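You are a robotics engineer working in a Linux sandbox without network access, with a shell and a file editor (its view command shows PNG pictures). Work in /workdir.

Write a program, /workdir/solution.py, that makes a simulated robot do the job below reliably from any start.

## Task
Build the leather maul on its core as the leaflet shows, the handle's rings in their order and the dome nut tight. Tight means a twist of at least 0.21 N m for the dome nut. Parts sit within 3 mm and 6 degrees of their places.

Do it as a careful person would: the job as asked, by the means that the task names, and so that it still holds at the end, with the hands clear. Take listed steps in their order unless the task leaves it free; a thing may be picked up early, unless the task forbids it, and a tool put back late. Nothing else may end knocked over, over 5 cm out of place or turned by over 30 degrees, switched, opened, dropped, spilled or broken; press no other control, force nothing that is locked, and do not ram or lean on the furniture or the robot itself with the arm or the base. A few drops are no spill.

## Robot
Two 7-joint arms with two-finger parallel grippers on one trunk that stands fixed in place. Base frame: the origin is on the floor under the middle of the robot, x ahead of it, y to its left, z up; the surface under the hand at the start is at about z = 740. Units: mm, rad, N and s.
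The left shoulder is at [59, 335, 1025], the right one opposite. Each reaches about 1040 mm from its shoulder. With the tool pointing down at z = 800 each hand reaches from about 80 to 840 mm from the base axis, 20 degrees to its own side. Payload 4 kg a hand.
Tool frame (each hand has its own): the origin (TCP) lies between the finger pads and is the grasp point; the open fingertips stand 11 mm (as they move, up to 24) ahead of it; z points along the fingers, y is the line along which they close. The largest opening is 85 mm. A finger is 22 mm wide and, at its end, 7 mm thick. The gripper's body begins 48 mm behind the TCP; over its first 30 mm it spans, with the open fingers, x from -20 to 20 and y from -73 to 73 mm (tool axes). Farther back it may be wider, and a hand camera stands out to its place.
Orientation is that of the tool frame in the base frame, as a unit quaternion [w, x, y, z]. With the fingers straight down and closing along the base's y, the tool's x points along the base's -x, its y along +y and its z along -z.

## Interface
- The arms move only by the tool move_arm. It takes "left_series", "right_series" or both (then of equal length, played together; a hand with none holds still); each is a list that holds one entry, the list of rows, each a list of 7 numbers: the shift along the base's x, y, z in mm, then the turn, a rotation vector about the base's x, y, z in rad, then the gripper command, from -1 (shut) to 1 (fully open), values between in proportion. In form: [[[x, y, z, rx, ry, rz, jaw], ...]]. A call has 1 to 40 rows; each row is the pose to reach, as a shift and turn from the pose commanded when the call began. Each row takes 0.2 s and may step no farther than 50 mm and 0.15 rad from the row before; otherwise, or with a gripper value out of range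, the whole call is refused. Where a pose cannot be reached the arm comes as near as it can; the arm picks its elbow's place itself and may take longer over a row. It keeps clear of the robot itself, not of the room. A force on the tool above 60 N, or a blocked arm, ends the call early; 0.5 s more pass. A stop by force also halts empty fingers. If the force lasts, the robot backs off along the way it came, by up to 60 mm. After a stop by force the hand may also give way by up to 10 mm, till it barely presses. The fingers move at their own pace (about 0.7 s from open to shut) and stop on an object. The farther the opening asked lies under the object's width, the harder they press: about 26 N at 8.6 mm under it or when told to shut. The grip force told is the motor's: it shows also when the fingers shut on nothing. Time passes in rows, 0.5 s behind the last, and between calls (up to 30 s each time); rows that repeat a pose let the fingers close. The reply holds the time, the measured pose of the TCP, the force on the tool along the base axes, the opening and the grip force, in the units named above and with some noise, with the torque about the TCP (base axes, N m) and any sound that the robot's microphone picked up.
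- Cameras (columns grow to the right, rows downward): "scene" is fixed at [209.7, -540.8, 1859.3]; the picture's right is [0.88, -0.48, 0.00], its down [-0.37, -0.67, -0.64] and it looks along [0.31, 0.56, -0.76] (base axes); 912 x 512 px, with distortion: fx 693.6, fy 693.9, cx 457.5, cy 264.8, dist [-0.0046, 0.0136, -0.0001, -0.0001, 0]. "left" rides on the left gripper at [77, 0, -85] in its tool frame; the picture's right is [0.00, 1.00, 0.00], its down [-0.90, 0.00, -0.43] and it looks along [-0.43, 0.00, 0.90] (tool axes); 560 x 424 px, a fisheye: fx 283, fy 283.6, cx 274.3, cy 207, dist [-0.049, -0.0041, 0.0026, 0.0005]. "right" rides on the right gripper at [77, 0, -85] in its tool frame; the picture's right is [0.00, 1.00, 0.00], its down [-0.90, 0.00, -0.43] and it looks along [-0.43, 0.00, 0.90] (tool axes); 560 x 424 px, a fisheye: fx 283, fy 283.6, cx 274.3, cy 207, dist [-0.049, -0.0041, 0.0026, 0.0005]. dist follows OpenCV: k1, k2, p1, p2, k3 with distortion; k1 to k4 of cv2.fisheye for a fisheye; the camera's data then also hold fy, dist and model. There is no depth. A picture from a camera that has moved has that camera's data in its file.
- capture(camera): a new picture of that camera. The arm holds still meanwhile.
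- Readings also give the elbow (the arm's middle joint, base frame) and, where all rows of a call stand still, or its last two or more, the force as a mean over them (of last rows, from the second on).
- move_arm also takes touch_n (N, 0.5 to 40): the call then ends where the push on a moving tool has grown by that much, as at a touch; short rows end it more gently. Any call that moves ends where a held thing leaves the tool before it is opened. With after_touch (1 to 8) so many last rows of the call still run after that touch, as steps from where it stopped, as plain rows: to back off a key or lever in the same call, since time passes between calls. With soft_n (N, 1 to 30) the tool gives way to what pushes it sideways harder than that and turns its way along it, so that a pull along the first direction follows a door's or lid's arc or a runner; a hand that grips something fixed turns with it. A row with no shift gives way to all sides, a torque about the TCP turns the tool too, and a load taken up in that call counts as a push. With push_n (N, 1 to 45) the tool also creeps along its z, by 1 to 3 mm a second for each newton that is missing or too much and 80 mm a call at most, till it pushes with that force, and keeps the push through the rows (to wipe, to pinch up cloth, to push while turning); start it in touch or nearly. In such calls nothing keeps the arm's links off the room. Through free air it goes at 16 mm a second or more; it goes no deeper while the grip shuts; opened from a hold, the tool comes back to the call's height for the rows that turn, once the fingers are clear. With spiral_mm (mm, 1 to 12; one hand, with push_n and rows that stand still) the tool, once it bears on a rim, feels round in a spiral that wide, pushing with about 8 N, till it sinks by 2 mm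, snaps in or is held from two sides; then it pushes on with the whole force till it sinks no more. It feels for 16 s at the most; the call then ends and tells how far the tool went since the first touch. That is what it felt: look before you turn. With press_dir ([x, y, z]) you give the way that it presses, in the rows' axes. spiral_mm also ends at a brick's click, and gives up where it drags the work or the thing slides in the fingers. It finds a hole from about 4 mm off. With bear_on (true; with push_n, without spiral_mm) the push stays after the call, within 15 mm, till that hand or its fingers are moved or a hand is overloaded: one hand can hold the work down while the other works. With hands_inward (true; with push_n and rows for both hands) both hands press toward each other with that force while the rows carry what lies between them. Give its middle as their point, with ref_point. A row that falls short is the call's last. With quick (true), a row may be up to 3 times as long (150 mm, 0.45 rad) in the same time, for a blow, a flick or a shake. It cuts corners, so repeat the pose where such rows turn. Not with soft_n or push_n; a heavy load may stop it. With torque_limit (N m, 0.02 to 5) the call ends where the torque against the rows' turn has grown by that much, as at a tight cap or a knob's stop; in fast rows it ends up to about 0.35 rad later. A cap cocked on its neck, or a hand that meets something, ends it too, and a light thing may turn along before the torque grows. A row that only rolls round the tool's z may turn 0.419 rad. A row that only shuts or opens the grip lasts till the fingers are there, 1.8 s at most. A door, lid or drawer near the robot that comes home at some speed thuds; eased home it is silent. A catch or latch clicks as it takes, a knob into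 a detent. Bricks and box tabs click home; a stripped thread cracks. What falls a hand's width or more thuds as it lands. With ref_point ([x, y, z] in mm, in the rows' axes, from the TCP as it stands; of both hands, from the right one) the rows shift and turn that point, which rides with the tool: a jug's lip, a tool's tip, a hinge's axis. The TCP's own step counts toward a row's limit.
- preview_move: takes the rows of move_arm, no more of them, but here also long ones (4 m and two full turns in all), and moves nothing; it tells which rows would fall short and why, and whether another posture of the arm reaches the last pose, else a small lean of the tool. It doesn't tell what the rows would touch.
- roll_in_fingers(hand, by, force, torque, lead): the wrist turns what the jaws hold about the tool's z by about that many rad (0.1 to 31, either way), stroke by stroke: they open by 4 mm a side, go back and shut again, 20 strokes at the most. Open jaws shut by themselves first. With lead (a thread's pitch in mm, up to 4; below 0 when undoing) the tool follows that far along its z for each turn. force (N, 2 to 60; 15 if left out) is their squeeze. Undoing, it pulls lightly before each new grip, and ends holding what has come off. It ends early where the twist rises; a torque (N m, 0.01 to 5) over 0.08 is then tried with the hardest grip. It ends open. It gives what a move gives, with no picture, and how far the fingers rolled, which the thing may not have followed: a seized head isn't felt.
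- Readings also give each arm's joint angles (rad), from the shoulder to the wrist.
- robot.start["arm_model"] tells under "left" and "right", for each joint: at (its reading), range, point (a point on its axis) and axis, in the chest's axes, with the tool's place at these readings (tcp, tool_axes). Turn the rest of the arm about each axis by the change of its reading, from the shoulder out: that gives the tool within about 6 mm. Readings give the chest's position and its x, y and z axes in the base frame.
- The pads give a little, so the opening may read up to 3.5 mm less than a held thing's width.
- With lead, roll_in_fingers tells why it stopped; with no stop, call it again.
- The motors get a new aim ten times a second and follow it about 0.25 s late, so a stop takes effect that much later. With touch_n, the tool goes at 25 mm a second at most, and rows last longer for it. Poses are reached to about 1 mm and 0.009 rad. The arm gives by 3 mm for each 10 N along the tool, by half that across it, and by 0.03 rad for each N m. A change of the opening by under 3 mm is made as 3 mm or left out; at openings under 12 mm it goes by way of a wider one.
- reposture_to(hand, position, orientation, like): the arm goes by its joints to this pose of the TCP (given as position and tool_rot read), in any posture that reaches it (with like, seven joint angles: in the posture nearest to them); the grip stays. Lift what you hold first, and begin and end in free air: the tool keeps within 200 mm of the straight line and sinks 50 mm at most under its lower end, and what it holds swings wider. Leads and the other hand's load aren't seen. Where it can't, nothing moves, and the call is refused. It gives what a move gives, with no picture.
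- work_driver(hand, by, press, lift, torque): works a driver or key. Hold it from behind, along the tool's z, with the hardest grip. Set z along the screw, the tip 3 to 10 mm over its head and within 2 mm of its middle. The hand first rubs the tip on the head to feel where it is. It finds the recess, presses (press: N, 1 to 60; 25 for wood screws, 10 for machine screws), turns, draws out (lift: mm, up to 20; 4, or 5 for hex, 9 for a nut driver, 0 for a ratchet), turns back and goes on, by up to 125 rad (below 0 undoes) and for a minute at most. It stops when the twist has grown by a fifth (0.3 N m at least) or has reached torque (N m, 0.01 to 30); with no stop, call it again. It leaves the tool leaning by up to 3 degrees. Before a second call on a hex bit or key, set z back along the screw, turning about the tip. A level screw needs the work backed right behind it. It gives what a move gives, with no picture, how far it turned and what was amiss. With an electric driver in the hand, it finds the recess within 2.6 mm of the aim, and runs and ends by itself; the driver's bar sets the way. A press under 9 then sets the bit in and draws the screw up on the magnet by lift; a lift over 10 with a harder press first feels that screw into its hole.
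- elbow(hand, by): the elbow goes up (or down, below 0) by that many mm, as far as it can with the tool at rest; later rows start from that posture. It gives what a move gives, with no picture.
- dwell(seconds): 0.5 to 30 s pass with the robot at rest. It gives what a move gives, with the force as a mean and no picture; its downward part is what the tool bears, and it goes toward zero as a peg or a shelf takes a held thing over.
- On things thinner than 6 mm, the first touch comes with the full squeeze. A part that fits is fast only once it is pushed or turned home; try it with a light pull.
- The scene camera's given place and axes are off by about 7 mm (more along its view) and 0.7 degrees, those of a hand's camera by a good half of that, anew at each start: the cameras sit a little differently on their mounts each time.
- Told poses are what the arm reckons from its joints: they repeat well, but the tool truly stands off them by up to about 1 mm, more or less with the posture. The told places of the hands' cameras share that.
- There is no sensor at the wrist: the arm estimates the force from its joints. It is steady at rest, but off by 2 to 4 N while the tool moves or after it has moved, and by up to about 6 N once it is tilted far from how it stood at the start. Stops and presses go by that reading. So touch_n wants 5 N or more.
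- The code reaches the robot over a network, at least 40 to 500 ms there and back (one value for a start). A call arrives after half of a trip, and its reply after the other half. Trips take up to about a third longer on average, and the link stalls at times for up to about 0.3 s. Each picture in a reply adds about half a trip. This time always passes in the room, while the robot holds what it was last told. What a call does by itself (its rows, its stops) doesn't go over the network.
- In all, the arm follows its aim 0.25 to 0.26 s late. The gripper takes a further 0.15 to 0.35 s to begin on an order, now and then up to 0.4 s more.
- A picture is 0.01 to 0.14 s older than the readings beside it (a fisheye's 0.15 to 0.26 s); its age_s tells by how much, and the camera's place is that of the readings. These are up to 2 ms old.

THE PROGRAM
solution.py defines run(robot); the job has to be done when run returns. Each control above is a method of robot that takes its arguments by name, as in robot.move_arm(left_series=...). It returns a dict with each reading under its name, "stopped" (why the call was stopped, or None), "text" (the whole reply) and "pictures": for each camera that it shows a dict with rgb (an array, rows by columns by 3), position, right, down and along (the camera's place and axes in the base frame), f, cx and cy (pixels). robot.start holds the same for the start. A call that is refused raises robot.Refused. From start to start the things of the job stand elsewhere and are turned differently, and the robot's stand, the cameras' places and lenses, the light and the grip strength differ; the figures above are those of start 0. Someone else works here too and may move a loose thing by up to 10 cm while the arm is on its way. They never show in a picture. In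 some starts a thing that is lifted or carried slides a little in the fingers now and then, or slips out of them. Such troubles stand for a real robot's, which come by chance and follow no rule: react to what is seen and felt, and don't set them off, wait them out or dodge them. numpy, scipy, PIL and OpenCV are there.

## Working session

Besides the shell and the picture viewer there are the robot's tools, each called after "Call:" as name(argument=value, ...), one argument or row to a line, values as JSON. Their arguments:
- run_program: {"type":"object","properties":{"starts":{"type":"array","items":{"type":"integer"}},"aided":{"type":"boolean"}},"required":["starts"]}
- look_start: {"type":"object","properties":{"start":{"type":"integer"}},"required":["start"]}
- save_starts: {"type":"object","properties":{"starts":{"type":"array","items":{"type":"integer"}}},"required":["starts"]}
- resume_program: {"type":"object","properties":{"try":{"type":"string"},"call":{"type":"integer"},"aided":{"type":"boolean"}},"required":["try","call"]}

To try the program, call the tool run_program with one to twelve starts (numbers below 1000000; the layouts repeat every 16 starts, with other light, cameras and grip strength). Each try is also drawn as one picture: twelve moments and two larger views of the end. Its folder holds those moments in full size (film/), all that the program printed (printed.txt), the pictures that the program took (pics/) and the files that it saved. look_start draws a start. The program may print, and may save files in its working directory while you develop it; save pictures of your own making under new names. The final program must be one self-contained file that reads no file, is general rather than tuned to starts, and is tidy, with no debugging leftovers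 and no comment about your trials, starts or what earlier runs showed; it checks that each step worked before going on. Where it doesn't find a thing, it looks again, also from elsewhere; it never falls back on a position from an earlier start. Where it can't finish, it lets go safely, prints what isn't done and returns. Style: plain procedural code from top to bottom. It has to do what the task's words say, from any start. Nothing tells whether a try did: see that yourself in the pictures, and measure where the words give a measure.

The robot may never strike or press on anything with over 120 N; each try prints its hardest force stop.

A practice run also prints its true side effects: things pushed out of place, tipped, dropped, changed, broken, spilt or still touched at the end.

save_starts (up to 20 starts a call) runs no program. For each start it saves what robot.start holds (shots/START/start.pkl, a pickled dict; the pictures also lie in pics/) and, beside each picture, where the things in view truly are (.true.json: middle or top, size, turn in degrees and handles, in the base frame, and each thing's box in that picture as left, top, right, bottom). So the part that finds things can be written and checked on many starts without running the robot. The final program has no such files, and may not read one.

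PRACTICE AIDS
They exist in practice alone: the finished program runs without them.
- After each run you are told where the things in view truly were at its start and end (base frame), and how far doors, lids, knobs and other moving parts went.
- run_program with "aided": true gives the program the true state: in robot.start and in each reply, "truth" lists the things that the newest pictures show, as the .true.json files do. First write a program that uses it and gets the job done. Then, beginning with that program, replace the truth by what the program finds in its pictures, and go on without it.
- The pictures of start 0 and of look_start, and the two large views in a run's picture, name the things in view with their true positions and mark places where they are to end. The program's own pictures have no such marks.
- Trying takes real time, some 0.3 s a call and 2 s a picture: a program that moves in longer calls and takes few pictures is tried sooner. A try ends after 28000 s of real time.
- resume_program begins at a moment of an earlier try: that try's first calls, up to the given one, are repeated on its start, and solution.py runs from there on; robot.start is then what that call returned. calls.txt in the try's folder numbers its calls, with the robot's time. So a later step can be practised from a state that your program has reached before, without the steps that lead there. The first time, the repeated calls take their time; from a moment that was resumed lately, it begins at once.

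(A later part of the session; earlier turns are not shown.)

```bash
cd /workdir; cat src/c_arm.py
```

```text
# ---------------------------------------------------------------- the arm and the hand

def tool_axes(heading, lean):
    """The tool's axes as columns; works on arrays of headings and leans."""
    heading, lean = np.broadcast_arrays(np.radians(heading), np.radians(lean))
    c, s = np.cos(heading), np.sin(heading)
    x = np.stack([np.cos(lean) * c, np.cos(lean) * s, np.sin(lean)], -1)
    y = np.stack([s, -c, 0 * c], -1)
    return np.stack([x, y, np.cross(x, y)], -1)


def fingertip_reach(gap):
    """How far the fingertips stand ahead of the TCP at this opening."""
    return np.sqrt(57.15 ** 2 - (gap / 2 - 4.9) ** 2) - 32.0


def hand_spheres(gap):
    """Spheres (x, y, z, radius in the tool frame) that cover the hand."""
    tip, pad = fingertip_reach(gap), gap / 2
    spheres = []
    for side in (-1, 1):
        spheres += [(x, side * (pad + 3.5), tip - 3.5, 4) for x in (-8, -4, 0, 4, 8)]
        spheres += [(x, side * (pad + 6.5), tip - z, 7) for x in (-5, 5) for z in (12, 21, 30, 39)]
        low, high = np.array([pad + 21, tip - 50]), np.array([58 + gap / 17, -64])
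        for y, z in (low, (low + high) / 2, high, (pad + 4, -32), (30, -62)):
            spheres += [(x, side * y, z, 12) for x in (-9, 9)]
    spheres += [(0, 0, -66, 20), (0, 0, -88, 24), (-43, 0, -96, 21), (-43, 0, -112, 21),
                (52, 0, -116, 10), (82, 0, -101, 25)]
    spheres += [(0, 0, z, 44) for z in (-122, -150, -180, -210, -240, -270)]
    spheres += [(64, y, -158, 22) for y in (-28, 0, 28)]
    return np.array(spheres, float)


def make_arm(start, hand):
    """The arm's kinematic model in the base frame, with the pose and opening it is told to hold."""
    model = start["arm_model"][hand]
    chest, chest_axes = np.array(start["chest position"]), np.array(start["chest axes"]).T
    axes = np.array(model["axis"]) @ chest_axes.T
    arm = Record(hand=hand, at=np.array(model["at"]), limits=np.array(model["range"]),
                 points=np.array(model["point"]) @ chest_axes.T + chest,
                 axes=axes / np.linalg.norm(axes, axis=1, keepdims=True),
                 tcp=chest_axes @ model["tcp"] + chest,
                 tool=chest_axes @ np.array(model["tool_axes"]).T, gap=85.0, load=NO_LOAD)
    take_reading(arm, start)
    adopt_posture(arm)
    return arm


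def outward(arm, point):
    """The heading from the arm's shoulder to a point."""
    return np.degrees(np.arctan2(point[1] - arm.points[0, 1], point[0] - arm.points[0, 0]))


def take_reading(arm, reply):
    w, x, y, z = reply[arm.hand + "_tool_rot"]
    arm.position = np.array(reply[arm.hand + "_position"])
    arm.rotation = Rotation.from_quat([x, y, z, w]).as_matrix()
    arm.joints = np.array(reply[arm.hand + "_joint angles"])
    arm.opening = reply[arm.hand + "_finger_gap"]


def adopt_reading(arm):
    """Take the measured pose for the commanded one."""
    heading = np.degrees(np.arctan2(arm.rotation[0, 1], -arm.rotation[1, 1]))
    heading += 360 * round((arm.pose[3] - heading) / 360)
    lean = np.degrees(np.arctan2(arm.rotation[2, 0], -arm.rotation[2, 2]))
    arm.pose = np.array([*arm.position, heading, lean])
    arm.told_rotation = arm.rotation


def adopt_posture(arm):
    """Adopt the reading, with headings counted so that the last joint is in the middle of its
    range when the hand's camera faces away from the shoulder."""
    roll = np.degrees(arm.axes[6, 2] * arm.joints[6])
    arm.pose = np.array([*arm.position, outward(arm, arm.position) + roll, 0.0])
    adopt_reading(arm)


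def forward(arm, joints):
    """TCP, tool axes, joint points and joint axes for rows of joint angles."""
    turn = np.tile(np.eye(3), (len(joints), 1, 1))
    shift = np.zeros((len(joints), 3))
    points, axes = [], []
    for point, axis, change in zip(arm.points, arm.axes, (joints - arm.at).T):
        points.append(turn @ point + shift)
        axes.append(turn @ axis)
        turn = turn @ Rotation.from_rotvec(change[:, None] * axis).as_matrix()
        shift = points[-1] - turn @ point
    return turn @ arm.tcp + shift, turn @ arm.tool, np.stack(points, 1), np.stack(axes, 1)


def follow(arm, joints, poses, swivel=0.0):
    """Joint angles after a short step to the poses, by least joint motion, and the miss in mm.

    A swivel (rad) also swings the elbow round the line from shoulder to wrist."""
    wanted = tool_axes(poses[:, 3], poses[:, 4])
    for attempt in range(4):
        tcp, tool, points, axes = forward(arm, joints)
        twist = Rotation.from_matrix(wanted @ tool.transpose(0, 2, 1)).as_rotvec()
        miss = np.hstack([(poses[:, :3] - tcp) / 300, twist])
        if attempt == 3:
            return joints, 300 * np.linalg.norm(miss, axis=1)
        rates = np.concatenate([np.cross(axes, poses[:, None, :3] - points) / 300, axes], 2)
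        square = rates.transpose(0, 2, 1) @ rates + 1e-3 * np.eye(6)
        change = (rates @ np.linalg.solve(square, miss[..., None]))[..., 0]
        if swivel and attempt == 0:
            idle = np.linalg.svd(rates)[0][:, :, 6]
            change += swivel * idle * np.sign(idle[:, :1] * arm.axes[0, 2])
        joints = joints + np.clip(change, -0.4, 0.4)


def arm_spheres(arm, joints, gap):
    """Centres and radii of spheres that cover the arm and its hand, for rows of joint angles."""
    tcp, tool, points, _ = forward(arm, joints)
    hand = np.vstack([hand_spheres(gap), arm.load])
    shoulder, elbow, wrist = points[:, 1], points[:, 3], points[:, 5]
    links = [shoulder + (elbow - shoulder) * t for t in (0.4, 0.7, 1.0)]
    links += [elbow + (wrist - elbow) * t for t in (0.25, 0.5, 0.75, 1.0)]
    centres = np.concatenate([tcp[:, None] + hand[:, :3] @ tool.transpose(0, 2, 1),
                              np.stack(links, 1)], 1)
    return centres, np.r_[hand[:, 3], LINK_RADIUS + np.array([10, 15, 20, 10, 0, 0, 0])]


# ---------------------------------------------------------------- keeping clear

def on_bench(job, points):
    """Back, left and up from the foot of the core."""
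    offset = points - [job.core[0], job.core[1], job.top]
    return offset @ direction(job.heading), offset @ direction(job.heading + 90), offset[..., 2]


def bench_point(job, back, left, up=0.0):
    foot = np.array([job.core[0], job.core[1], job.top])
    return foot + back * direction(job.heading) + left * direction(job.heading + 90) + up * UP


def behind_leaflet(job, back, left):
    foot, slant = job.leaflet
    return (back - foot) * np.cos(np.radians(slant)) + left * np.sin(np.radians(slant))


def outside(*distances):
    """Distance from the body that lies where all these signed distances are negative."""
    distances = np.stack(np.broadcast_arrays(*distances))
    return np.linalg.norm(np.maximum(distances, 0), axis=0) + np.minimum(distances.max(0), 0)


def half_height(kind, axis):
    """How high a part's middle is over its lowest point."""
    radius, height = SIZE[kind]
    upright = min(abs(axis[2]), 1)
    return height / 2 * upright + radius * np.sqrt(1 - upright ** 2)


def rooms(job, centres, radii, spare=None):
    """The room between each obstacle and each sphere (last two axes), but for the part `spare`."""
    back, left, up = on_bench(job, centres)
    behind = behind_leaflet(job, back, left)
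    fixed = [WALL - np.where(radii < LINK_RADIUS, 8, 28) - left,
             outside(0.5 * up - 0.866 * behind, up - 270, NEIGHBOUR - left) - 5,
             outside(0.5 * up - 0.866 * (back - 135), up - 270, left - NEIGHBOUR) - 5,
             outside(abs(back) - 40, abs(left) - 50, up - 12),
             outside(abs(back) - 31, abs(left) - 31, up - FLANGE_HEIGHT),
             outside(abs(back - 45) - 16, abs(left) - 13, up - FLANGE_HEIGHT),
             np.where(radii > 10, outside(up, FRONT_EDGE - back), 1e3)]
    if spare is None or on_bench(job, spare.place)[1] > NEIGHBOUR + 30:
        fixed.append(outside(up - 26, left - NEIGHBOUR))
    axis = np.hypot(back, left)
    fixed.append(outside(axis - 5, up - TIP_HEIGHT))
    height = FLANGE_HEIGHT
    for kind in job.built:
        height += SIZE[kind][1]
        fixed.append(outside(axis - SIZE[kind][0], up - height))
    for part in job.parts:
        if part is not spare:
            radius, height = SIZE[part.kind]
            if part.fallen:
                radius = np.hypot(radius, height / 2)
                height = part.rise + 2 * half_height(part.kind, part.axis)
            apart = np.linalg.norm(centres[..., :2] - part.place[:2], axis=-1)
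            fixed.append(outside(apart - radius, up - height))
    for centre, radius in zip(*job.idle_arm):
        fixed.append(np.linalg.norm(centres - centre, axis=-1) - radius - 20)
    return np.stack(fixed, -2) - radii


def clearance(job, centres, radii, spare=None, now=np.inf):
    """The least room round the spheres.

    Given the rooms as they are `now`, a sphere that is close to an obstacle need only not near it."""
    room = rooms(job, centres, radii, spare)
    return np.where(now < ROUTE_ROOM + 2, ROUTE_ROOM + 10 * (room - now + 2), room).min((-2, -1))


def rehearse(job, arm, pose, joints, routes, gap, spare=None, now=np.inf):
    """Play routes (route, waypoint, pose) on the model, from a pose and its joint angles.

    Gives for each route the least clearance, the least margin to a joint's end (rad; negative
    where the arm would fall short) and the last joint angles."""
    joints = np.broadcast_to(joints, (len(routes), 7))
    last = np.broadcast_to(pose, (len(routes), 5))
    room, margin = np.full(len(routes), 1e3), np.full(len(routes), 1e3)
    for goal in routes.transpose(1, 0, 2):
        count = int(np.ceil((abs(goal - last) / [25, 25, 25, 10, 8]).max())) + 1
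        for t in np.linspace(0, 1, count + 1)[1:]:
            joints, miss = follow(arm, joints, last + (goal - last) * t)
            to_end = np.minimum(joints - arm.limits[:, 0], arm.limits[:, 1] - joints).min(1)
            awkward = np.minimum(ELBOW_FOLD - joints[:, 3], abs(joints[:, 5]) - WRIST_STRAIGHT)
            margin = np.minimum(margin, np.where(miss < 2, np.minimum(to_end, awkward), -1))
            room = np.minimum(room, clearance(job, *arm_spheres(arm, joints, gap), spare, now))
        last = goal
    return room, margin, joints


# ---------------------------------------------------------------- moving

def send(job, arm, rows, **options):
    reply = job.robot.move_arm(**{arm.hand + "_series": [np.asarray(rows, float).tolist()]}, **options)
    take_reading(arm, reply)
    return reply


def jaw(gap):
    return float(np.clip(gap / 42.6 - 1, -1, 1))


def work_fingers(job, gap):
    job.arm.gap = gap
    send(job, job.arm, [[0, 0, 0, 0, 0, 0, jaw(gap)]] * 4)


def move(job, pose, gap=None, step=40.0, hold=1, arm=None, **options):
    """Go straight to a pose, by `step` mm a row at most.  Gives the reason for a stop, or None."""
    arm = arm or job.arm
    arm.gap = arm.gap if gap is None else gap
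    pose = np.array(pose, float)
    while True:
        way = pose - arm.pose
        count = int(np.ceil(max(np.linalg.norm(way[:3]) / step, np.hypot(*way[3:]) / 7, 1)))
        shares = np.minimum(np.arange(1, count + hold + 1) / count, 1)[:40]
        poses = arm.pose + shares[:, None] * way
        wanted = tool_axes(poses[:, 3], poses[:, 4])
        turns = Rotation.from_matrix(wanted @ arm.told_rotation.T).as_rotvec()
        rows = np.c_[poses[:, :3] - arm.pose[:3], turns, np.full(len(poses), jaw(arm.gap))]
        stopped = send(job, arm, rows, **options)["stopped"]
        if stopped and "row's line" in stopped:
            share = (arm.position - arm.pose[:3]) @ way[:3] / max(way[:3] @ way[:3], 1e-6)
            arm.pose = arm.pose + np.clip(share, 0, 1) * way
        else:
            arm.pose = poses[-1]
        arm.told_rotation = tool_axes(*arm.pose[3:])
        twist = Rotation.from_matrix(arm.rotation @ arm.told_rotation.T).magnitude()
        astray = np.linalg.norm(arm.position - arm.pose[:3]) > 1.2 or twist > 0.01
        if astray or (stopped and "measured one" in stopped):
            adopt_reading(arm)
        if stopped or shares[-1] == 1:
            return stopped


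def raised(pose, by):
    return np.array(pose, float) + [0, 0, by, 0, 0]


def find_route(job, goal, then=None, gap=None, spare=None):
    """The shortest clear route (up, across, down) to a pose, or None.

    With `then`, the arm must also be able to go on straight from there to that pose."""
    arm = job.arm
    lifts = (0, 70, 150, 240)
    routes = np.array([[raised(arm.pose, up), raised(goal, down), goal]
                       for up in lifts for down in lifts])
    gap = arm.gap if gap is None else gap
    now = rooms(job, *arm_spheres(arm, follow(arm, arm.joints[None], arm.pose[None])[0], gap))
    room, margin, joints = rehearse(job, arm, arm.pose, arm.joints, routes, gap, now=now)
    good = (room > ROUTE_ROOM) & (margin > 0.03)
    if then is not None and good.any():
        onward = np.tile(then, (len(routes), 1, 1))
        unladen = Record(**vars(arm) | {"load": NO_LOAD})
        tight, margin, _ = rehearse(job, unladen, goal, joints, onward, gap, spare)
        good &= (tight > 2) & (margin > 0.03)
    length = np.linalg.norm(np.diff(routes[..., :3], axis=1, prepend=np.tile(
        arm.pose[:3], (len(routes), 1, 1))), axis=2).sum(1)
    cost = length - 12 * np.minimum(room, 30)
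    return routes[np.where(good, cost, np.inf).argmin()] if good.any() else None


def elbow_room(job, pose):
    """The room that would be left round the arm's links after a straight move to a pose."""
    arm = job.arm
    joints = rehearse(job, arm, arm.pose, arm.joints, pose[None, None], arm.gap)[2]
    centres, radii = arm_spheres(arm, joints, arm.gap)
    return clearance(job, centres[:, radii >= LINK_RADIUS], radii[radii >= LINK_RADIUS])[0]


def travel(job, route):
    """Follow a route through free air."""
    for pose in route:
        if abs(pose - job.arm.pose).max() > 0.01:
            if elbow_room(job, pose) < 0:
                tend_elbow(job, 10)
            stopped = move(job, pose)
            if stopped or np.linalg.norm(job.arm.position - pose[:3]) > 10:
                raise Mishap(f"the arm did not get through ({stopped or 'out of reach'})")


def go_to(job, pose):
    route = find_route(job, pose)
    if route is None:
        tend_elbow(job, 10)
        route = find_route(job, pose)
    if route is None:
        raise Mishap("there is no clear way for the arm")
    travel(job, route)


def elbow_lean(arm, joints):
    """How far (mm) the elbow stands to the left of the upright plane through shoulder and wrist."""
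    points = forward(arm, joints[None])[2][0]
    return (points[3] - points[1]) @ direction(outward(arm, points[5]) + 90)


def upright_posture(arm, pose):
    """Joint angles for a pose, with the elbow up and a little away from the wall."""
    way, hand_sign = outward(arm, pose), arm.axes[0, 2]
    joints = np.array([[hand_sign * np.radians(way), 0.5, 0, 1.3, 0, 1.3,
                        hand_sign * np.radians(pose[3] - way)]])
    for _ in range(3):
        joints = follow(arm, joints, pose[None])[0]
    for _ in range(40):
        tries = [joints] + [follow(arm, joints, pose[None], swivel)[0] for swivel in (-0.04, 0.04)]
        best = np.argmin([abs(elbow_lean(arm, tried[0]) - ELBOW_LEAN) for tried in tries])
        if best == 0:
            break
        joints = tries[best]
    return joints[0]


def take_upright_posture(job, poses):
    """Go by the joints to the upright posture at whichever of these poses is safest to get to."""
    arm, choices = job.arm, []
    now = rooms(job, *arm_spheres(arm, arm.joints[None], arm.gap))
    for pose in poses:
        joints = upright_posture(arm, pose)
        room = clearance(job, *arm_spheres(arm, np.linspace(arm.joints, joints, 21), arm.gap), now=now)
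        if room.min() > ROUTE_ROOM and (abs(joints) < arm.limits[:, 1] - 0.05).all():
            choices.append((-np.minimum(room, 40).mean(), len(choices), pose, joints))
    for _, _, pose, joints in sorted(choices):
        x, y, z, w = Rotation.from_matrix(tool_axes(*pose[3:])).as_quat().tolist()
        try:
            reply = job.robot.reposture_to(hand=arm.hand, position=pose[:3].tolist(),
                                           orientation=[w, x, y, z], like=joints.tolist())
        except job.robot.Refused:
            continue
        take_reading(arm, reply)
        arm.pose = pose
        adopt_reading(arm)
        return


def tend_elbow(job, leeway=30):
    """Bring the elbow back up if it has strayed."""
    if abs(elbow_lean(job.arm, job.arm.joints) - ELBOW_LEAN) > leeway:
        take_upright_posture(job, [job.arm.pose, raised(job.arm.pose, 50)])


def unwind(job):
    """From any starting posture, get the hand over the bench's front with its camera outward."""
    arm = job.arm
    for share in (0.3, 1.0):
        poses = []
        for back in (-80, -20):
            for left in (0, 50, 100):
                point = bench_point(job, back, left, 370)
                heading = arm.pose[3] + share * (outward(arm, point) - arm.pose[3])
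                poses.append(np.array([*point, heading, 0.0]))
        take_upright_posture(job, poses)


def park(job, arm):
    """Draw the idle arm back to where it is farthest from the work."""
    shoulder, now = arm.points[0], outward(arm, arm.position)
    poses = [[*(shoulder + 340 * direction(way))[:2], 1150, arm.pose[3] + way - now, 0]
             for way in np.arange(-60, 61, 10)]
    room, margin, _ = rehearse(job, arm, arm.pose, arm.joints, np.array(poses)[:, None], arm.gap)
    other = job.arm.points[0]
    lane = np.linspace(other, bench_point(job, -100, -200), 8)[:, :2]
    apart = np.linalg.norm(np.array(poses)[:, None, :2] - lane, axis=2).min(1)
    best = np.argmax(np.minimum(apart, 450) + np.minimum(room, 60) * 10 - 1e4 * (margin < 0.01))
    move(job, poses[best], arm=arm)
    centres, radii = arm_spheres(arm, arm.joints[None], arm.gap)
    job.idle_arm = (centres[0, radii > 20], radii[radii > 20])
```

```bash
cd /workdir; cat src/d_see.py src/d_tip.py
```

```text
# ---------------------------------------------------------------- seeing round things

def hand_shadow(view, position, rotation, gap):
    """The pixels that the fingers and the gripper's body cover."""
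    hidden = np.zeros(view.picture["rgb"].shape[:2], np.uint8)
    for *centre, radius in hand_spheres(gap):
        if centre[2] > -70:
            point = position + rotation @ centre
            size = view.picture["f"] * np.arcsin(radius / np.linalg.norm(point - view.position))
            cv2.circle(hidden, np.int32(project(view, point)).tolist(), int(size), 1, -1)
    return hidden


def circle_scores(view, grid, step, radii):
    """For each radius and grid point, how well the edges round the point run along that circle."""
    rgb, seen = colours_at(view, grid)
    logs = cv2.GaussianBlur(np.log(rgb + 20), (0, 0), 0.8)
    d0, d1 = np.gradient(logs, axis=(0, 1))
    weight = seen / ((d0 ** 2 + d1 ** 2).sum(-1) + 0.035 ** 2)
    even = np.float32((d0 ** 2 - d1 ** 2).sum(-1) * weight)
    odd = np.float32((2 * d0 * d1).sum(-1) * weight)
    scores = []
    for radius in radii:
        half = int(radius / step) + 3
        a, b = np.mgrid[-half:half + 1, -half:half + 1]
        band = np.exp(-(np.hypot(a, b) - radius / step) ** 2 / 1.5)
        band, angle = band / band.sum(), 2 * np.arctan2(b, a)
        scores.append(cv2.filter2D(even, -1, band * np.cos(angle))
                      + cv2.filter2D(odd, -1, band * np.sin(angle)))
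    return np.array(scores)


def fit_circle(view, centre, radius, span=2.5):
    """Fit a level circle to the edge near a guess.  Gives centre, radius and the share that fits."""
    centre = np.array(centre, float)
    terms = np.c_[SPOKES[:, :2], np.ones(len(SPOKES))]
    pixel = np.linalg.norm(centre - view.position) / view.picture["f"]
    for reach in (span, 1.5 * pixel + 0.5, 1.2 * pixel + 0.3):
        offsets = np.linspace(-reach, reach, 31)
        points = centre + SPOKES[:, None] * (radius + offsets)[:, None]
        (inner, seen), (outer, _) = (colours_at(view, points + SPOKES[:, None] * side * pixel)
                                     for side in (-0.7, 0.7))
        contrast = np.linalg.norm(np.sqrt(outer + 10) - np.sqrt(inner + 10), axis=-1)
        contrast = cv2.blur(np.vstack([contrast[-1:], contrast, contrast[:1]]), (3, 3))[1:-1]
        peak = contrast.argmax(1)
        valid = seen.all(1) & (peak > 0) & (peak < len(offsets) - 1) & (contrast.max(1) > 0.25)
        if valid.sum() < 15:
            return centre, radius, 0.0
        weights = valid * 1.0
        for _ in range(8):
            change = np.linalg.lstsq(terms * weights[:, None], offsets[peak] * weights, rcond=None)[0]
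            errors = (offsets[peak] - terms @ change) / pixel
            weights = valid / np.sqrt(1 + (errors / 0.3) ** 2)
        centre[:2] += change[:2]
        radius += change[2]
    return centre, radius, np.mean(valid & (abs(errors) < 0.5))


def band_colour(view, centre, inner, outer):
    """The median colour between two radii."""
    rgb, seen = colours_at(view, centre + SPOKES[::2, None] * np.linspace(inner, outer, 5)[:, None])
    return np.median(rgb[seen] if seen.any() else rgb[:, 0], axis=0)


def peaks(score, floor, apart):
    """Indices of the local maxima above a floor."""
    highest = cv2.dilate(score, np.ones((2 * apart + 1,) * 2, np.uint8))
    return zip(*np.nonzero((score == highest) & (score > floor)))


def tint_of(job, colour):
    logs = np.log((colour + 3) / (job.mat_colour + 3))
    return np.array([logs[1], logs[0] - logs[1], logs[1] - logs[2]])


def mismatch(job, view, centre, radius):
    """For each kind of part, how badly a circle's size and colour agree with it."""
    tint = tint_of(job, band_colour(view, centre, 7, radius - 2))
    costs = {}
    for kind, typical in TINTS:
        errors = np.r_[(tint - typical) / [0.3, 0.09, 0.11], (radius - 0.3 - SIZE[kind][0]) / 0.9]
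        costs[kind] = min(errors @ errors, costs.get(kind, np.inf))
    return costs


def in_plain_sight(job, view, point):
    """Whether a point over the bench is hidden by neither the hand, the core nor a leaflet."""
    back, left, _ = on_bench(job, point)
    if not (FRONT_EDGE < back and left < WALL and behind_leaflet(job, back, left) < 15):
        return False
    back, left, up = on_bench(job, np.linspace(point, view.position, 120))
    shaft = (np.hypot(back, left) < 12) & (up < TIP_HEIGHT + 5)
    return not shaft.any() and colours_at(view, point[None, None])[1].all()


def spot_parts(job, view, middle, reach):
    """The parts that one picture shows standing on the bench within reach of a point."""
    step = (view.position[2] - job.top) / 320
    spots = []
    for height, radii in ((11.0, (13, 14.5, 16, 17.75, 21)), (64.0, (27,))):
        grid = flat_grid(middle, job.heading, (reach + 30, reach + 30), step, job.top + height)
        scores = circle_scores(view, grid, step, radii)
        for at in peaks(scores.max(0), 0.55, int(12 / step)):
            down = view.position - grid[at]
            back, left, _ = on_bench(job, grid[at])
            open_bench = np.hypot(back, left) > 42 and left > -300 and behind_leaflet(job, back, left) < 0
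            if np.hypot(*down[:2]) > down[2] or not (open_bench and in_plain_sight(job, view, grid[at])):
                continue
            centre, radius, fit = fit_circle(view, grid[at], radii[scores[:, at[0], at[1]].argmax()])
            kind, cost = min(mismatch(job, view, centre, radius).items(), key=lambda item: item[1])
            if kind == "head" and find_disc(view, centre, HOLE_RADIUS, 2)[1] < 0.6:
                continue
            if cost < 16 and fit > 0.3 and (kind == "head") == (height > 30):
                centre = view.position + (centre - view.position) * (
                    (job.top + RIM_HEIGHT[kind] - view.position[2]) / (centre[2] - view.position[2]))
                weight = fit * (down[2] / (down @ down) * 400) ** 2
                spots.append(Record(kind=kind, place=centre, fit=fit, weight=weight, view=view))
    return spots


def make_part(kind, place, axis=UP, rise=0.0, fallen=False, **more):
    """A loose part.  It lies `rise` over the bench, and is `fallen` unless it stands in the open;
    `reachable` tells that the finished stack would not be in the hand's way to it."""
    return Record(kind=kind, place=place, axis=axis, rise=rise, fallen=fallen, reachable=False, **more)


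def gather(spots):
    """Join the sightings of several pictures into parts, the best seen first."""
    groups = []
    for spot in sorted(spots, key=lambda spot: -spot.weight):
        near = [group for group in groups if np.linalg.norm((group[0].place - spot.place)[:2]) < 20]
        if near:
            near[0].append(spot)
        else:
            groups.append([spot])
    parts = []
    for group in groups:
        kind = max(SIZE, key=lambda kind: sum(spot.weight for spot in group if spot.kind == kind))
        group = [spot for spot in group if spot.kind == kind]
        weights = [spot.weight for spot in group]
        place = np.average([spot.place for spot in group], axis=0, weights=weights)
        parts.append(make_part(kind, place, weight=sum(weights), spots=group))
    return sorted(parts, key=lambda part: -part.weight)


def find_leaflet(job, views):
    """Where the leaflet's foot stands behind the core, and how it is turned."""
    best = (-np.inf, 0, 0)
    for slant in np.arange(-20, 20.1, 2):
        grid = flat_grid(bench_point(job, 245, 0), job.heading + slant, (110, 120), 2, job.top)
        paper, count = 0, 0
        for view in views:
            rgb, seen = colours_at(view, grid)
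            bluer = blueness(rgb) - blueness(job.mat_colour)
            paper = paper + (seen * (bluer > -0.48) * (bluer < -0.1)).sum(1)
            count = count + seen.sum(1)
        rise = np.correlate(paper / np.maximum(count, 30), [-1] * 8 + [2] * 4, "valid")
        at = rise.argmax()
        best = max(best, (rise[at], 245 + (2 * at + 15 - 110) / np.cos(np.radians(slant)), slant))
    return best[1:] if best[0] > 3 else job.leaflet


def find_disc(view, guess, radius, reach):
    """The middle of a level disc near a guess, and the share of its edge that fits."""
    step = np.linalg.norm(guess - view.position) / view.picture["f"] * 0.8
    margin = int(radius / step) + 4
    grid = flat_grid(guess, 0, (reach + margin * step,) * 2, step, guess[2])
    inside = np.s_[margin:-margin, margin:-margin]
    score = circle_scores(view, grid, step, [radius])[0][inside]
    at = np.unravel_index(score.argmax(), score.shape)
    centre, found, fit = fit_circle(view, grid[inside][at], radius, span=2 * step)
    return centre, fit * (abs(found - radius) < 2 * step)


def fit_mount(job, views):
    """Find the hand camera's true seat, the bench's height and the core from the first survey."""
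    marks = [part.spots for part in gather([spot for view in views for spot in
                                            spot_parts(job, view, bench_point(job, 0, 0), 290)])
             if part.kind not in ("nut", "head", "black")]
    flange = []
    for view in views:
        centre, fit = find_disc(view, bench_point(job, 0, 0, FLANGE_HEIGHT), FLANGE_RADIUS, 25)
        flange.append(Record(place=centre, fit=fit, view=view))
    marks = [[spot for spot in spots if spot.fit > 0.6] for spots in [flange] + marks]
    if len(marks[0]) < 2:
        raise Mishap("the core is not to be seen")
    marks = [spots for spots in marks if len(spots) > 1]
    first = np.array([spots[0].place for spots in marks])
    sightings = []
    for view in views:
        seen = [(n, project(view, spot.place)) for n, spots in enumerate(marks) for spot in spots
                if spot.view is view]
        if seen:
            sightings.append((view.picture, [n for n, _ in seen], np.array([at for _, at in seen])))

    def misses(unknowns):
        mount, rise = unknowns[:6], unknowns[6]
        points = first + np.c_[unknowns[7:].reshape(-1, 2), np.full(len(first), rise)]
        pixels = [(project(make_view(picture, mount), points[which]) - at).ravel() / 0.3
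                  for picture, which, at in sightings]
        return np.concatenate(pixels + [mount[:3] / 5, mount[3:] / 0.008, [rise / 0.3]])

    found = least_squares(misses, np.zeros(7 + 2 * len(first)), loss="cauchy", f_scale=2,
                          x_scale="jac").x
    job.mount, job.top, job.core = found[:6], job.top + found[6], first[0, :2] + found[7:9]


# ---------------------------------------------------------------- seeing parts that have fallen

def slanted(tilt, heading):
    return np.cos(np.radians(tilt)) * UP + np.sin(np.radians(tilt)) * direction(heading)


def edges_of(view):
    """A picture's edges as complex numbers: of size up to 1, at twice the angle of their normal."""
    if view.edges is None:
        logs = cv2.GaussianBlur(np.log(np.float32(view.picture["rgb"]) + 20), (0, 0), 0.8)
        down, right = np.gradient(logs, axis=(0, 1))
        slopes = right + 1j * down
        view.edges = (slopes ** 2).sum(-1) / ((abs(slopes) ** 2).sum(-1) + 0.035 ** 2)
    return view.edges


def outline_support(view, kind, middle, axis, shifts=np.zeros((1, 3))):
    """For each shift of a part, the share of its outline that runs along edges in a picture."""
    radius, height = SIZE[kind]
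    profile = NUT_PROFILE if kind == "nut" else [(radius, -height / 2), (radius, height / 2)]
    circle = SPOKES[::3, :2] @ np.linalg.svd(axis[None])[2][1:]
    rims = np.vstack([middle + out * circle + along * axis for out, along in profile])
    hull = cv2.convexHull(np.float32(project(view, rims)))[:, 0] @ [1, 1j]
    hull = np.r_[hull, hull[0]]
    run = np.r_[0, np.cumsum(abs(np.diff(hull)))]
    hull = np.interp(np.linspace(0, run[-1], 41), run, hull)
    moved = (project(view, middle + shifts) - project(view, middle)) @ [1, 1j]
    pixels = (hull[1:] + hull[:-1]) / 2 + moved[:, None]
    edges = cv2.remap(edges_of(view).view(np.float32).reshape(*view.edges.shape, 2),
                      np.float32(pixels.real), np.float32(pixels.imag), cv2.INTER_LINEAR) @ [1, 1j]
    return -(edges * np.exp(-2j * np.angle(np.diff(hull)))).real.mean(1)


def lying_axes(kind):
    return [slanted(90, heading) for heading in range(0, 360 if kind == "nut" else 180, 15)]


def rest_axes(kind):
    """The axes that a fallen part may have."""
    leaning = [slanted(tilt, heading) for tilt in (30, 60) for heading in range(0, 360, 30)]
    return [UP] + leaning + lying_axes(kind) + [-UP] * (kind == "nut")


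def best_outline(job, views, kind, point, reach, axes=None):
    """The support, middle and axis of the pose on the bench near a point that best fits the edges."""
    shifts = flat_grid((0, 0), 0, (reach, reach), 2.5, 0).reshape(-1, 3)
    best = (-np.inf, None, None)
    for axis in axes or rest_axes(kind):
        middle = np.array([*point[:2], job.top + half_height(kind, axis)])
        support = np.mean([outline_support(view, kind, middle, axis, shifts) for view in views], 0)
        if support.max() > best[0]:
            best = (support.max(), middle + shifts[support.argmax()], axis)
    return best


def refine_outline(views, kind, middle, axis):
    """Fit a part's pose freely to its outlines, either way round.  Gives its middle and its axis."""
    across = np.linalg.svd(axis[None])[2][1:]

    def pose(change, sign):
        turned = sign * axis + change[3:] @ across / 15
        return middle + change[:3], turned / np.linalg.norm(turned)

    def cost(change, sign):
        return -np.mean([outline_support(view, kind, *pose(change, sign)) for view in views])

    options = {"initial_simplex": np.vstack([np.zeros(5), 2 * np.eye(5)]), "xatol": 0.1, "fatol": 0.001}
    fits = {sign: minimize(cost, np.zeros(5), (sign,), "Nelder-Mead", options=options) for sign in (1, -1)}
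    sign = min(fits, key=lambda sign: fits[sign].fun)
    return pose(fits[sign].x, sign)


def colour_misfit(job, views, kind, middle, axis):
    """How badly the colour within a part's outline agrees with its kind."""
    points = middle + 0.65 * SIZE[kind][0] * SPOKES[:, :2] @ np.linalg.svd(axis[None])[2][1:]
    colour = np.median(np.vstack([colours_at(view, points[None])[0][0] for view in views]), axis=0)
    return min((((tint_of(job, colour) - typical) / [0.6, 0.12, 0.2]) ** 2).sum()
               for name, typical in TINTS if name == kind)


def shows_bore(views, middle):
    """Whether the nut shows its bore, with a round edge and a dark wall, and not its dome."""
    top, votes = middle + SIZE["nut"][1] / 2 * UP, []
    for view in views:
        within = colours_at(view, top + SPOKES[::2, None] * np.linspace(1, 5, 5)[:, None])[0]
        shade = np.percentile(within.sum(-1), 10) / (band_colour(view, top, 7, 12).sum() + 1)
        votes.append(find_disc(view, top, HOLE_RADIUS, 3)[1] - shade)
    NOTE('bore', np.array(votes))
    return np.median(votes) > 0


def showing(job, views, point):
    return [view for view in views if in_plain_sight(job, view, point)]


def stands_upright(job, views, part):
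    """Whether a part that was seen as a circle is not in truth lying on its side or its dome."""
    views = showing(job, views, part.place)
    if not views or (part.kind == "nut" and shows_bore(views, part.place - 4 * UP)):
        return False
    return (best_outline(job, views, part.kind, part.place, 5, [UP])[0] >
            best_outline(job, views, part.kind, part.place, 15, lying_axes(part.kind))[0])


def fallen_merit(job, views, kind, middle, axis):
    """How well the pictures bear out a part in this pose, beyond what was there from the first."""
    views, earlier = showing(job, views, middle), showing(job, job.first_views, middle)
    taken = [(part.place, SIZE[part.kind][0]) for part in job.parts] + [(job.core, FLANGE_RADIUS + 6)]
    if not views or any(np.linalg.norm(place[:2] - middle[:2]) < radius for place, radius in taken):
        return -1.0
    now, before = (sum(outline_support(view, kind, middle, axis)[0] for view in some) / (len(some) + 0.3)
                   for some in (views, earlier))
    return now - max(before - 0.15, 0) - colour_misfit(job, views, kind, middle, axis) / 40


def search_bench(job, views, kind):
    """The places on the bench where a fallen part may be, the likeliest first."""
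    found = []
    for back in np.arange(FRONT_EDGE + 25, 300, 50):
        for left in np.arange(WALL - 25, -400, -50):
            point = bench_point(job, back, left, 15)
            if showing(job, views, point):
                _, middle, axis = best_outline(job, showing(job, views, point), kind, point, 27.5)
                found.append((fallen_merit(job, views, kind, middle, axis), middle))
    places = []
    for merit, middle in sorted(found, key=lambda item: -item[0]):
        if merit > 0.25 and all(np.linalg.norm(middle - other) > 30 for other in places):
            places.append(middle)
    return places
```

```bash
cd /workdir; cat src/e_plan.py src/g_nut.py src/z_dev.py
```

```text
# ---------------------------------------------------------------- planning a grasp

def is_face_up(part):
    return part.axis[2] > 0.75


def grip_on(part, heading, lean):
    """How a part sits when it is taken with this heading and lean: its middle and axis in the
    tool frame, its width between the pads, and the opening with which to come to it."""
    radius, height = SIZE[part.kind]
    axes = tool_axes(heading, lean)
    by_its_faces = abs(part.axis @ axes[:, 1]) > 0.7
    width = height if by_its_faces else 2 * radius
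    axis = part.axis @ axes * ([0, 1, 0] if by_its_faces else [1, 0, 1])
    middle = np.array([0, 0, fingertip_reach(width) - radius / 2])
    if is_face_up(part):
        corner = [11 if lean < 0 else -11, 0, fingertip_reach(width)]
        over = half_height(part.kind, part.axis) - GRIP_HEIGHT.get(part.kind, 1.0)
        middle = corner + (GRASPS[lean] * direction(heading) + over * UP) @ axes
    return Record(kind=part.kind, lean=lean, middle=middle, axis=axis / np.linalg.norm(axis),
                  width=width, gap=width + FINGER_PLAY)


def rest_pose(job, grip, part, heading):
    """The pose in which the gripped part, or else the fingertips, just touch down at a part's place."""
    axes = tool_axes(heading, grip.lean)
    middle = axes @ grip.middle
    under_part = half_height(grip.kind, axes @ grip.axis) - middle[2]
    under_fingers = abs(axes[2]) @ [11, 0, fingertip_reach(grip.width)] + 1
    height = job.top + part.rise + max(under_part, under_fingers)
    return np.array([*(part.place - middle)[:2], height, heading, grip.lean])


def hand_room(job, poses, gap, spare=None):
    """The least room round the hand on the last stretch down to each of the poses."""
    hand = hand_spheres(gap)
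    centres = poses[:, None, :3] + hand[:, :3] @ tool_axes(poses[:, 3], poses[:, 4]).transpose(0, 2, 1)
    return np.min([clearance(job, centres + up * UP, hand[:, 3], spare)
                   for up in np.linspace(0, HOVER, 7)], axis=0)


def plan_reach(job, poses, part, gap):
    """The best of these poses at a part, and the route to the hover over it; or None."""
    arm = job.arm
    room = hand_room(job, poses, gap, part)
    wrists = poses[:, :3] - WRIST_TO_TCP * tool_axes(poses[:, 3], poses[:, 4])[..., 2]
    span = np.linalg.norm(wrists - arm.points[1], axis=1)
    stretch = np.maximum(abs(span - 560) - 100, 0)
    liked = outward(arm, part.place) + 20 + 50 * np.sin(2 * job.mishaps)
    merit = np.minimum(room, 14) - abs(poses[:, 3] - liked) / 20 - stretch / 8
    for index in np.argsort(-merit):
        if room[index] > 2 and 365 < span[index] < 735:
            route = find_route(job, raised(poses[index], HOVER), poses[index], gap, part)
            if route is not None:
                return poses[index], route
    return None


def headings_at(job, part, turn=0):
    """The headings with which to take a part: any if it is level, else `turn` off its axis."""
    way = outward(job.arm, part.place)
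    if abs(part.axis[2]) > 0.96:
        return way + np.arange(-160, 161, 10)
    along = np.degrees(np.arctan2(part.axis[1], part.axis[0])) + turn
    return way + (along + np.array([0, 180, -10, 170, 10, 190]) - way + 180) % 360 - 180


def plan_grasp(job, part, leans, turn=0, suits=lambda grip: True):
    """A grasp with the first of these leans that allows one, or None."""
    for lean in leans:
        grips = {heading: grip_on(part, heading, lean) for heading in headings_at(job, part, turn)}
        poses = [rest_pose(job, grip, part, heading) for heading, grip in grips.items() if suits(grip)]
        plan = poses and plan_reach(job, np.array(poses), part, max(grip.gap for grip in grips.values()))
        if plan:
            return plan
    return None


def righting_lean(grip):
    """The lean in which a fallen part is set down the right way up, or None if there is none.

    A nut that lies on its dome gets as far as its side."""
    leans = np.arange(-35, 56, 5.0)
    upward = tool_axes(0, np.r_[leans, grip.lean])[:, 2] @ grip.axis
    if grip.kind != "nut":
        upward = abs(upward)
    radius, height = SIZE[grip.kind]
    enough = 0.7 if height < radius else -0.3 if upward[-1] < -0.7 else 0.92
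    return leans[upward[:-1].argmax()] if upward[:-1].max() > enough else None


def plan_rescue(job, part):
    """A grasp of a fallen part that lets the wrist stand it up; failing that, any grasp; or None."""
    leans = GRASPS if is_face_up(part) else RIGHTING_LEANS
    return (plan_grasp(job, part, leans, suits=lambda grip: righting_lean(grip) is not None)
            or plan_grasp(job, part, GRASPS) or plan_grasp(job, part, GRASPS, turn=90))


def go_and_look(job, point, height, turns=(20, 50, -10, 80, -40, 110, -70), lean=LEAN):
    """Bring the camera over a point, with the first of these turns that can be had."""
    for turn in turns:
        heading = outward(job.arm, point) + turn
        camera = np.array([*point[:2], job.top + height])
        route = find_route(job, np.array([*camera - tool_axes(heading, lean) @ CAMERA, heading, lean]))
        if route is not None:
            travel(job, route)
            return True
    return False


# ---------------------------------------------------------------- the nut

def roll(job, by, torque, force):
    """Turn the nut stroke by stroke.  True if the twist rose to this torque."""
    arm = job.arm
    reply = job.robot.roll_in_fingers(hand=arm.hand, by=by, torque=torque, force=force,
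                                      lead=THREAD_PITCH)
    take_reading(arm, reply)
    adopt_posture(arm)
    arm.gap = arm.opening
    return "twist" in (reply["stopped"] or "")


def nut_on_tip(job):
    """Whether a look from over the core shows brass where its tip should be."""
    if not go_and_look(job, job.tip, 390):
        return False
    return mismatch(job, look(job), job.tip + 8 * UP, SIZE["nut"][0])["nut"] < 25


def feel_nut(job):
    """Feel how high the dome stands over its place, and put the open fingers round the nut."""
    arm, (radius, height) = job.arm, SIZE["nut"]
    high = np.array([*arm.pose[:2], job.tip[2] + height + 35, arm.pose[3], 0])
    move(job, high, step=15)
    work_fingers(job, 0)
    move(job, raised(high, -40), step=1.5, touch_n=6)
    top = arm.position[2] - fingertip_reach(0)
    move(job, high, step=15)
    work_fingers(job, 2 * radius + FINGER_PLAY)
    NOTE('dome top', top, 'over place', top - height - seat(job))
    if top < seat(job) + height - 4:
        raise Mishap("the nut is not on the core")
    grip = top - height + GRIP_HEIGHT["nut"] + fingertip_reach(2 * radius)
    move(job, [*high[:2], grip, *high[3:]], step=4, touch_n=10)
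    return top - height - seat(job)


def set_on_thread(job):
    """Set the held nut on the thread."""
    if abs(job.held.middle[0]) > 4:
        raise Mishap("the nut sits askew in the fingers")
    lower(job, job.tip[2] - 12, 1, 6)
    if held_foot(job)[2] > job.tip[2] - 2.5:
        feel_for_hole(job)
    check_hold(job)
    if np.linalg.norm((held_foot(job) - job.tip)[:2]) > 3:
        raise Mishap("the nut does not go on the thread")
    forget_held(job)


def screw_down(job):
    """Run the nut down to the pommel and tighten it."""
    for _ in range(3):
        for _ in range(4):
            if roll(job, 12, 0.1, 15):
                break
        if feel_nut(job) < 2.5:
            break
    else:
        raise Trouble("the nut does not run down to the pommel")
    if not any(roll(job, 1, twist, 60) for twist in TWISTS):
        raise Trouble("the nut is on, but the pads slip before it is tight")


# ---------------------------------------------------------------- the whole job

def bring_to_core(job, kind):
    job.led_down = False
    clear_round_core(job)
    fetch(job, kind)
    bring_over_tip(job)


def fit_part(job, kind):
    """Fit a part, unless it is gone from the bench because it is on the stack already."""
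    rescue_fallen(job)
    if not (missing(job, kind) and (job.led_down or tops_stack(job, kind))):
        bring_to_core(job, kind)
        thread_on(job)
    job.built.append(kind)
    job.led_down = False


def fit_nut(job):
    rescue_fallen(job)
    if missing(job, "nut") and nut_on_tip(job):
        go_to(job, np.array([*job.tip + 60 * UP, job.way, 0]))
        feel_nut(job)
    else:
        bring_to_core(job, "nut")
        set_on_thread(job)
    screw_down(job)
    job.built.append("nut")


def get_clear(job):
    """Lift the hand away from whatever it is at, and set down what it still holds."""
    arm = job.arm
    if job.held and arm.opening < 5:
        forget_held(job)
    height = arm.position[2] + 50
    if np.linalg.norm(arm.position[:2] - job.core) < 45:
        height = job.top + TIP_HEIGHT + (90 if job.held else 70)
    if arm.position[2] < min(height, job.top + 330):
        move(job, raised(arm.pose, height - arm.pose[2]), step=10)
    tend_elbow(job, 15)
    if job.held:
        put_down(job)


def persist(job, step, *details):
    """Do a step; after a mishap get clear, look over the bench and do it again."""
    for attempt in range(ATTEMPTS):
        try:
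            if attempt:
                get_clear(job)
                if job.tip is not None:
                    survey(job)
            return step(job, *details)
        except (Mishap, job.robot.Refused) as mishap:
            job.mishaps += 1
            reason = str(mishap)
            NOTE('MISHAP', reason)
    raise Trouble(reason)


def withdraw(job):
    """Leave the hand empty and clear of the work."""
    for _ in range(3):
        try:
            get_clear(job)
            go_and_look(job, bench_point(job, -130, 0), 450)
            return
        except (Mishap, job.robot.Refused):
            job.mishaps += 1


def run(robot):
    job = Record(robot=robot, arm=None, idle_arm=([], []), mount=np.zeros(6), top=BENCH_TOP,
                 leaflet=(170.0, 0.0), tip=None, parts=[], built=[], held=None, led_down=False,
                 mishaps=0)
    try:
        job.arm, idle = find_workplace(job)
        park(job, idle)
        unwind(job)
        persist(job, get_ready)
        for kind in ORDER[:-1]:
            persist(job, fit_part, kind)
            tend_elbow(job)
        persist(job, fit_nut)
        print("The maul is built and its nut is tight.")
    except (Trouble, robot.Refused) as trouble:
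        print(f"Not finished: {trouble}.  Still to fit: {', '.join(ORDER[len(job.built):])}.")
    if job.arm:
        withdraw(job)


# ---- dev hooks
import pickle, builtins, traceback, sys, os, time, zlib
np.set_printoptions(precision=2,suppress=True,linewidth=200)
_F=open("dbg.txt","w",buffering=1);LOG=[];REPLIES=[];_J={'wall':(1e3,0),'t0':time.time()}
REPLAY=None
def NOTE(*a): builtins.print('[%d %.0fs]'%(_J.get('n',0),_J.get('t',0)),*[round(x,2) if isinstance(x,float) else x for x in a],file=_F)
class Spy:
    def __init__(s,r):
        s.r=r;s.start=r.start;s.Refused=r.Refused;s.old=[]
        if REPLAY:
            old=pickle.loads(zlib.decompress(open(REPLAY[0]+'/replies.z','rb').read()));s.start=old[0];s.old=old[1:REPLAY[1]+1]
        REPLIES.append(s.start)
    def __getattr__(s,name):
        def call(**k):
            _J['n']=_J.get('n',0)+1
            if s.old:
                nm,r=s.old.pop(0)
                if nm!=name: raise RuntimeError('replay differs at %d: %s %s'%(_J['n'],nm,name))
            else:
                try: r=getattr(s.r,name)(**k)
                except s.Refused as e: NOTE('REFUSED',name,e);_J['n']-=1;raise
            REPLIES.append((name,r))
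            _J['t']=r.get('time',_J.get('t',0));job=_J.get('job')
            if job is None or job.arm is None: return r
            a=job.arm;h=a.hand
            if name=='capture':
                LOG.append(dict(n=_J['n'],tag=[f.name for f in traceback.extract_stack()[-5:-1]],picture=r['pictures'][k['camera']],truth=r.get('truth'),position=a.position,rotation=a.rotation,pose=a.pose,joints=a.joints,gap=a.opening,held=job.held and Record(**vars(job.held)),built=list(job.built)))
                return r
            c,rad=arm_spheres(a,np.array(r[h+'_joint angles'])[None],a.gap)
            w=(WALL-on_bench(job,c[0])[1]-rad)[-7:].min()
            if w<_J['wall'][0]: _J['wall']=(round(float(w)),_J['n'])
            if r.get('stopped') or 'spiral_mm' in k or name not in('move_arm','reposture_to'):
                NOTE('   ',name,{a:b for a,b in k.items() if 'series' not in a},'|',' '.join(l for l in r['text'].split('\n') if not l.startswith(('left_','right_','time','chest','left joints','right joints')))[:200],'F',r[h+'_contact_force'],'gap',r[h+'_finger_gap'],'z',r[h+'_position'])
            for l in r['text'].split('\n'):
                if 'sound' in l.lower() or 'heard' in l.lower(): NOTE('SOUND',l)
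            return r
        return call
def _wrap(name):
    f=globals()[name]
    def g(job,*a,**k):
        _J['job']=job;NOTE('>',name,*[x if isinstance(x,str) else (x.kind,x.place) if hasattr(x,'place') else x[0] if isinstance(x,tuple) else '' for x in a])
        r=f(job,*a,**k)
        if name in('survey','get_ready'): NOTE('parts',[(p.kind,*np.round(p.place[:2]).astype(int).tolist()) for p in job.parts if p.fallen or name=='get_ready'],'missing',[k for k in SIZE if missing(job,k)])
        return r
    globals()[name]=g
for _n in ('find_workplace','get_ready','survey','grasp','put_down','screw_down','get_clear'):
    if _n in globals(): _wrap(_n)
_run=run
def run(robot):
    try: _run(Spy(robot))
    finally:
        job=_J['job'];NOTE('END built',len(job.built),'mishaps',job.mishaps,'wall',_J['wall'],'real s',round(time.time()-_J['t0']))
        pickle.dump(dict(log=LOG,job={k:v for k,v in vars(job).items() if k not in('robot','parts','first_views')},parts=[(p.kind,p.place) for p in job.parts]),open('log.pkl','wb'))
        open('replies.z','wb').write(zlib.compress(pickle.dumps(REPLIES),1))
```

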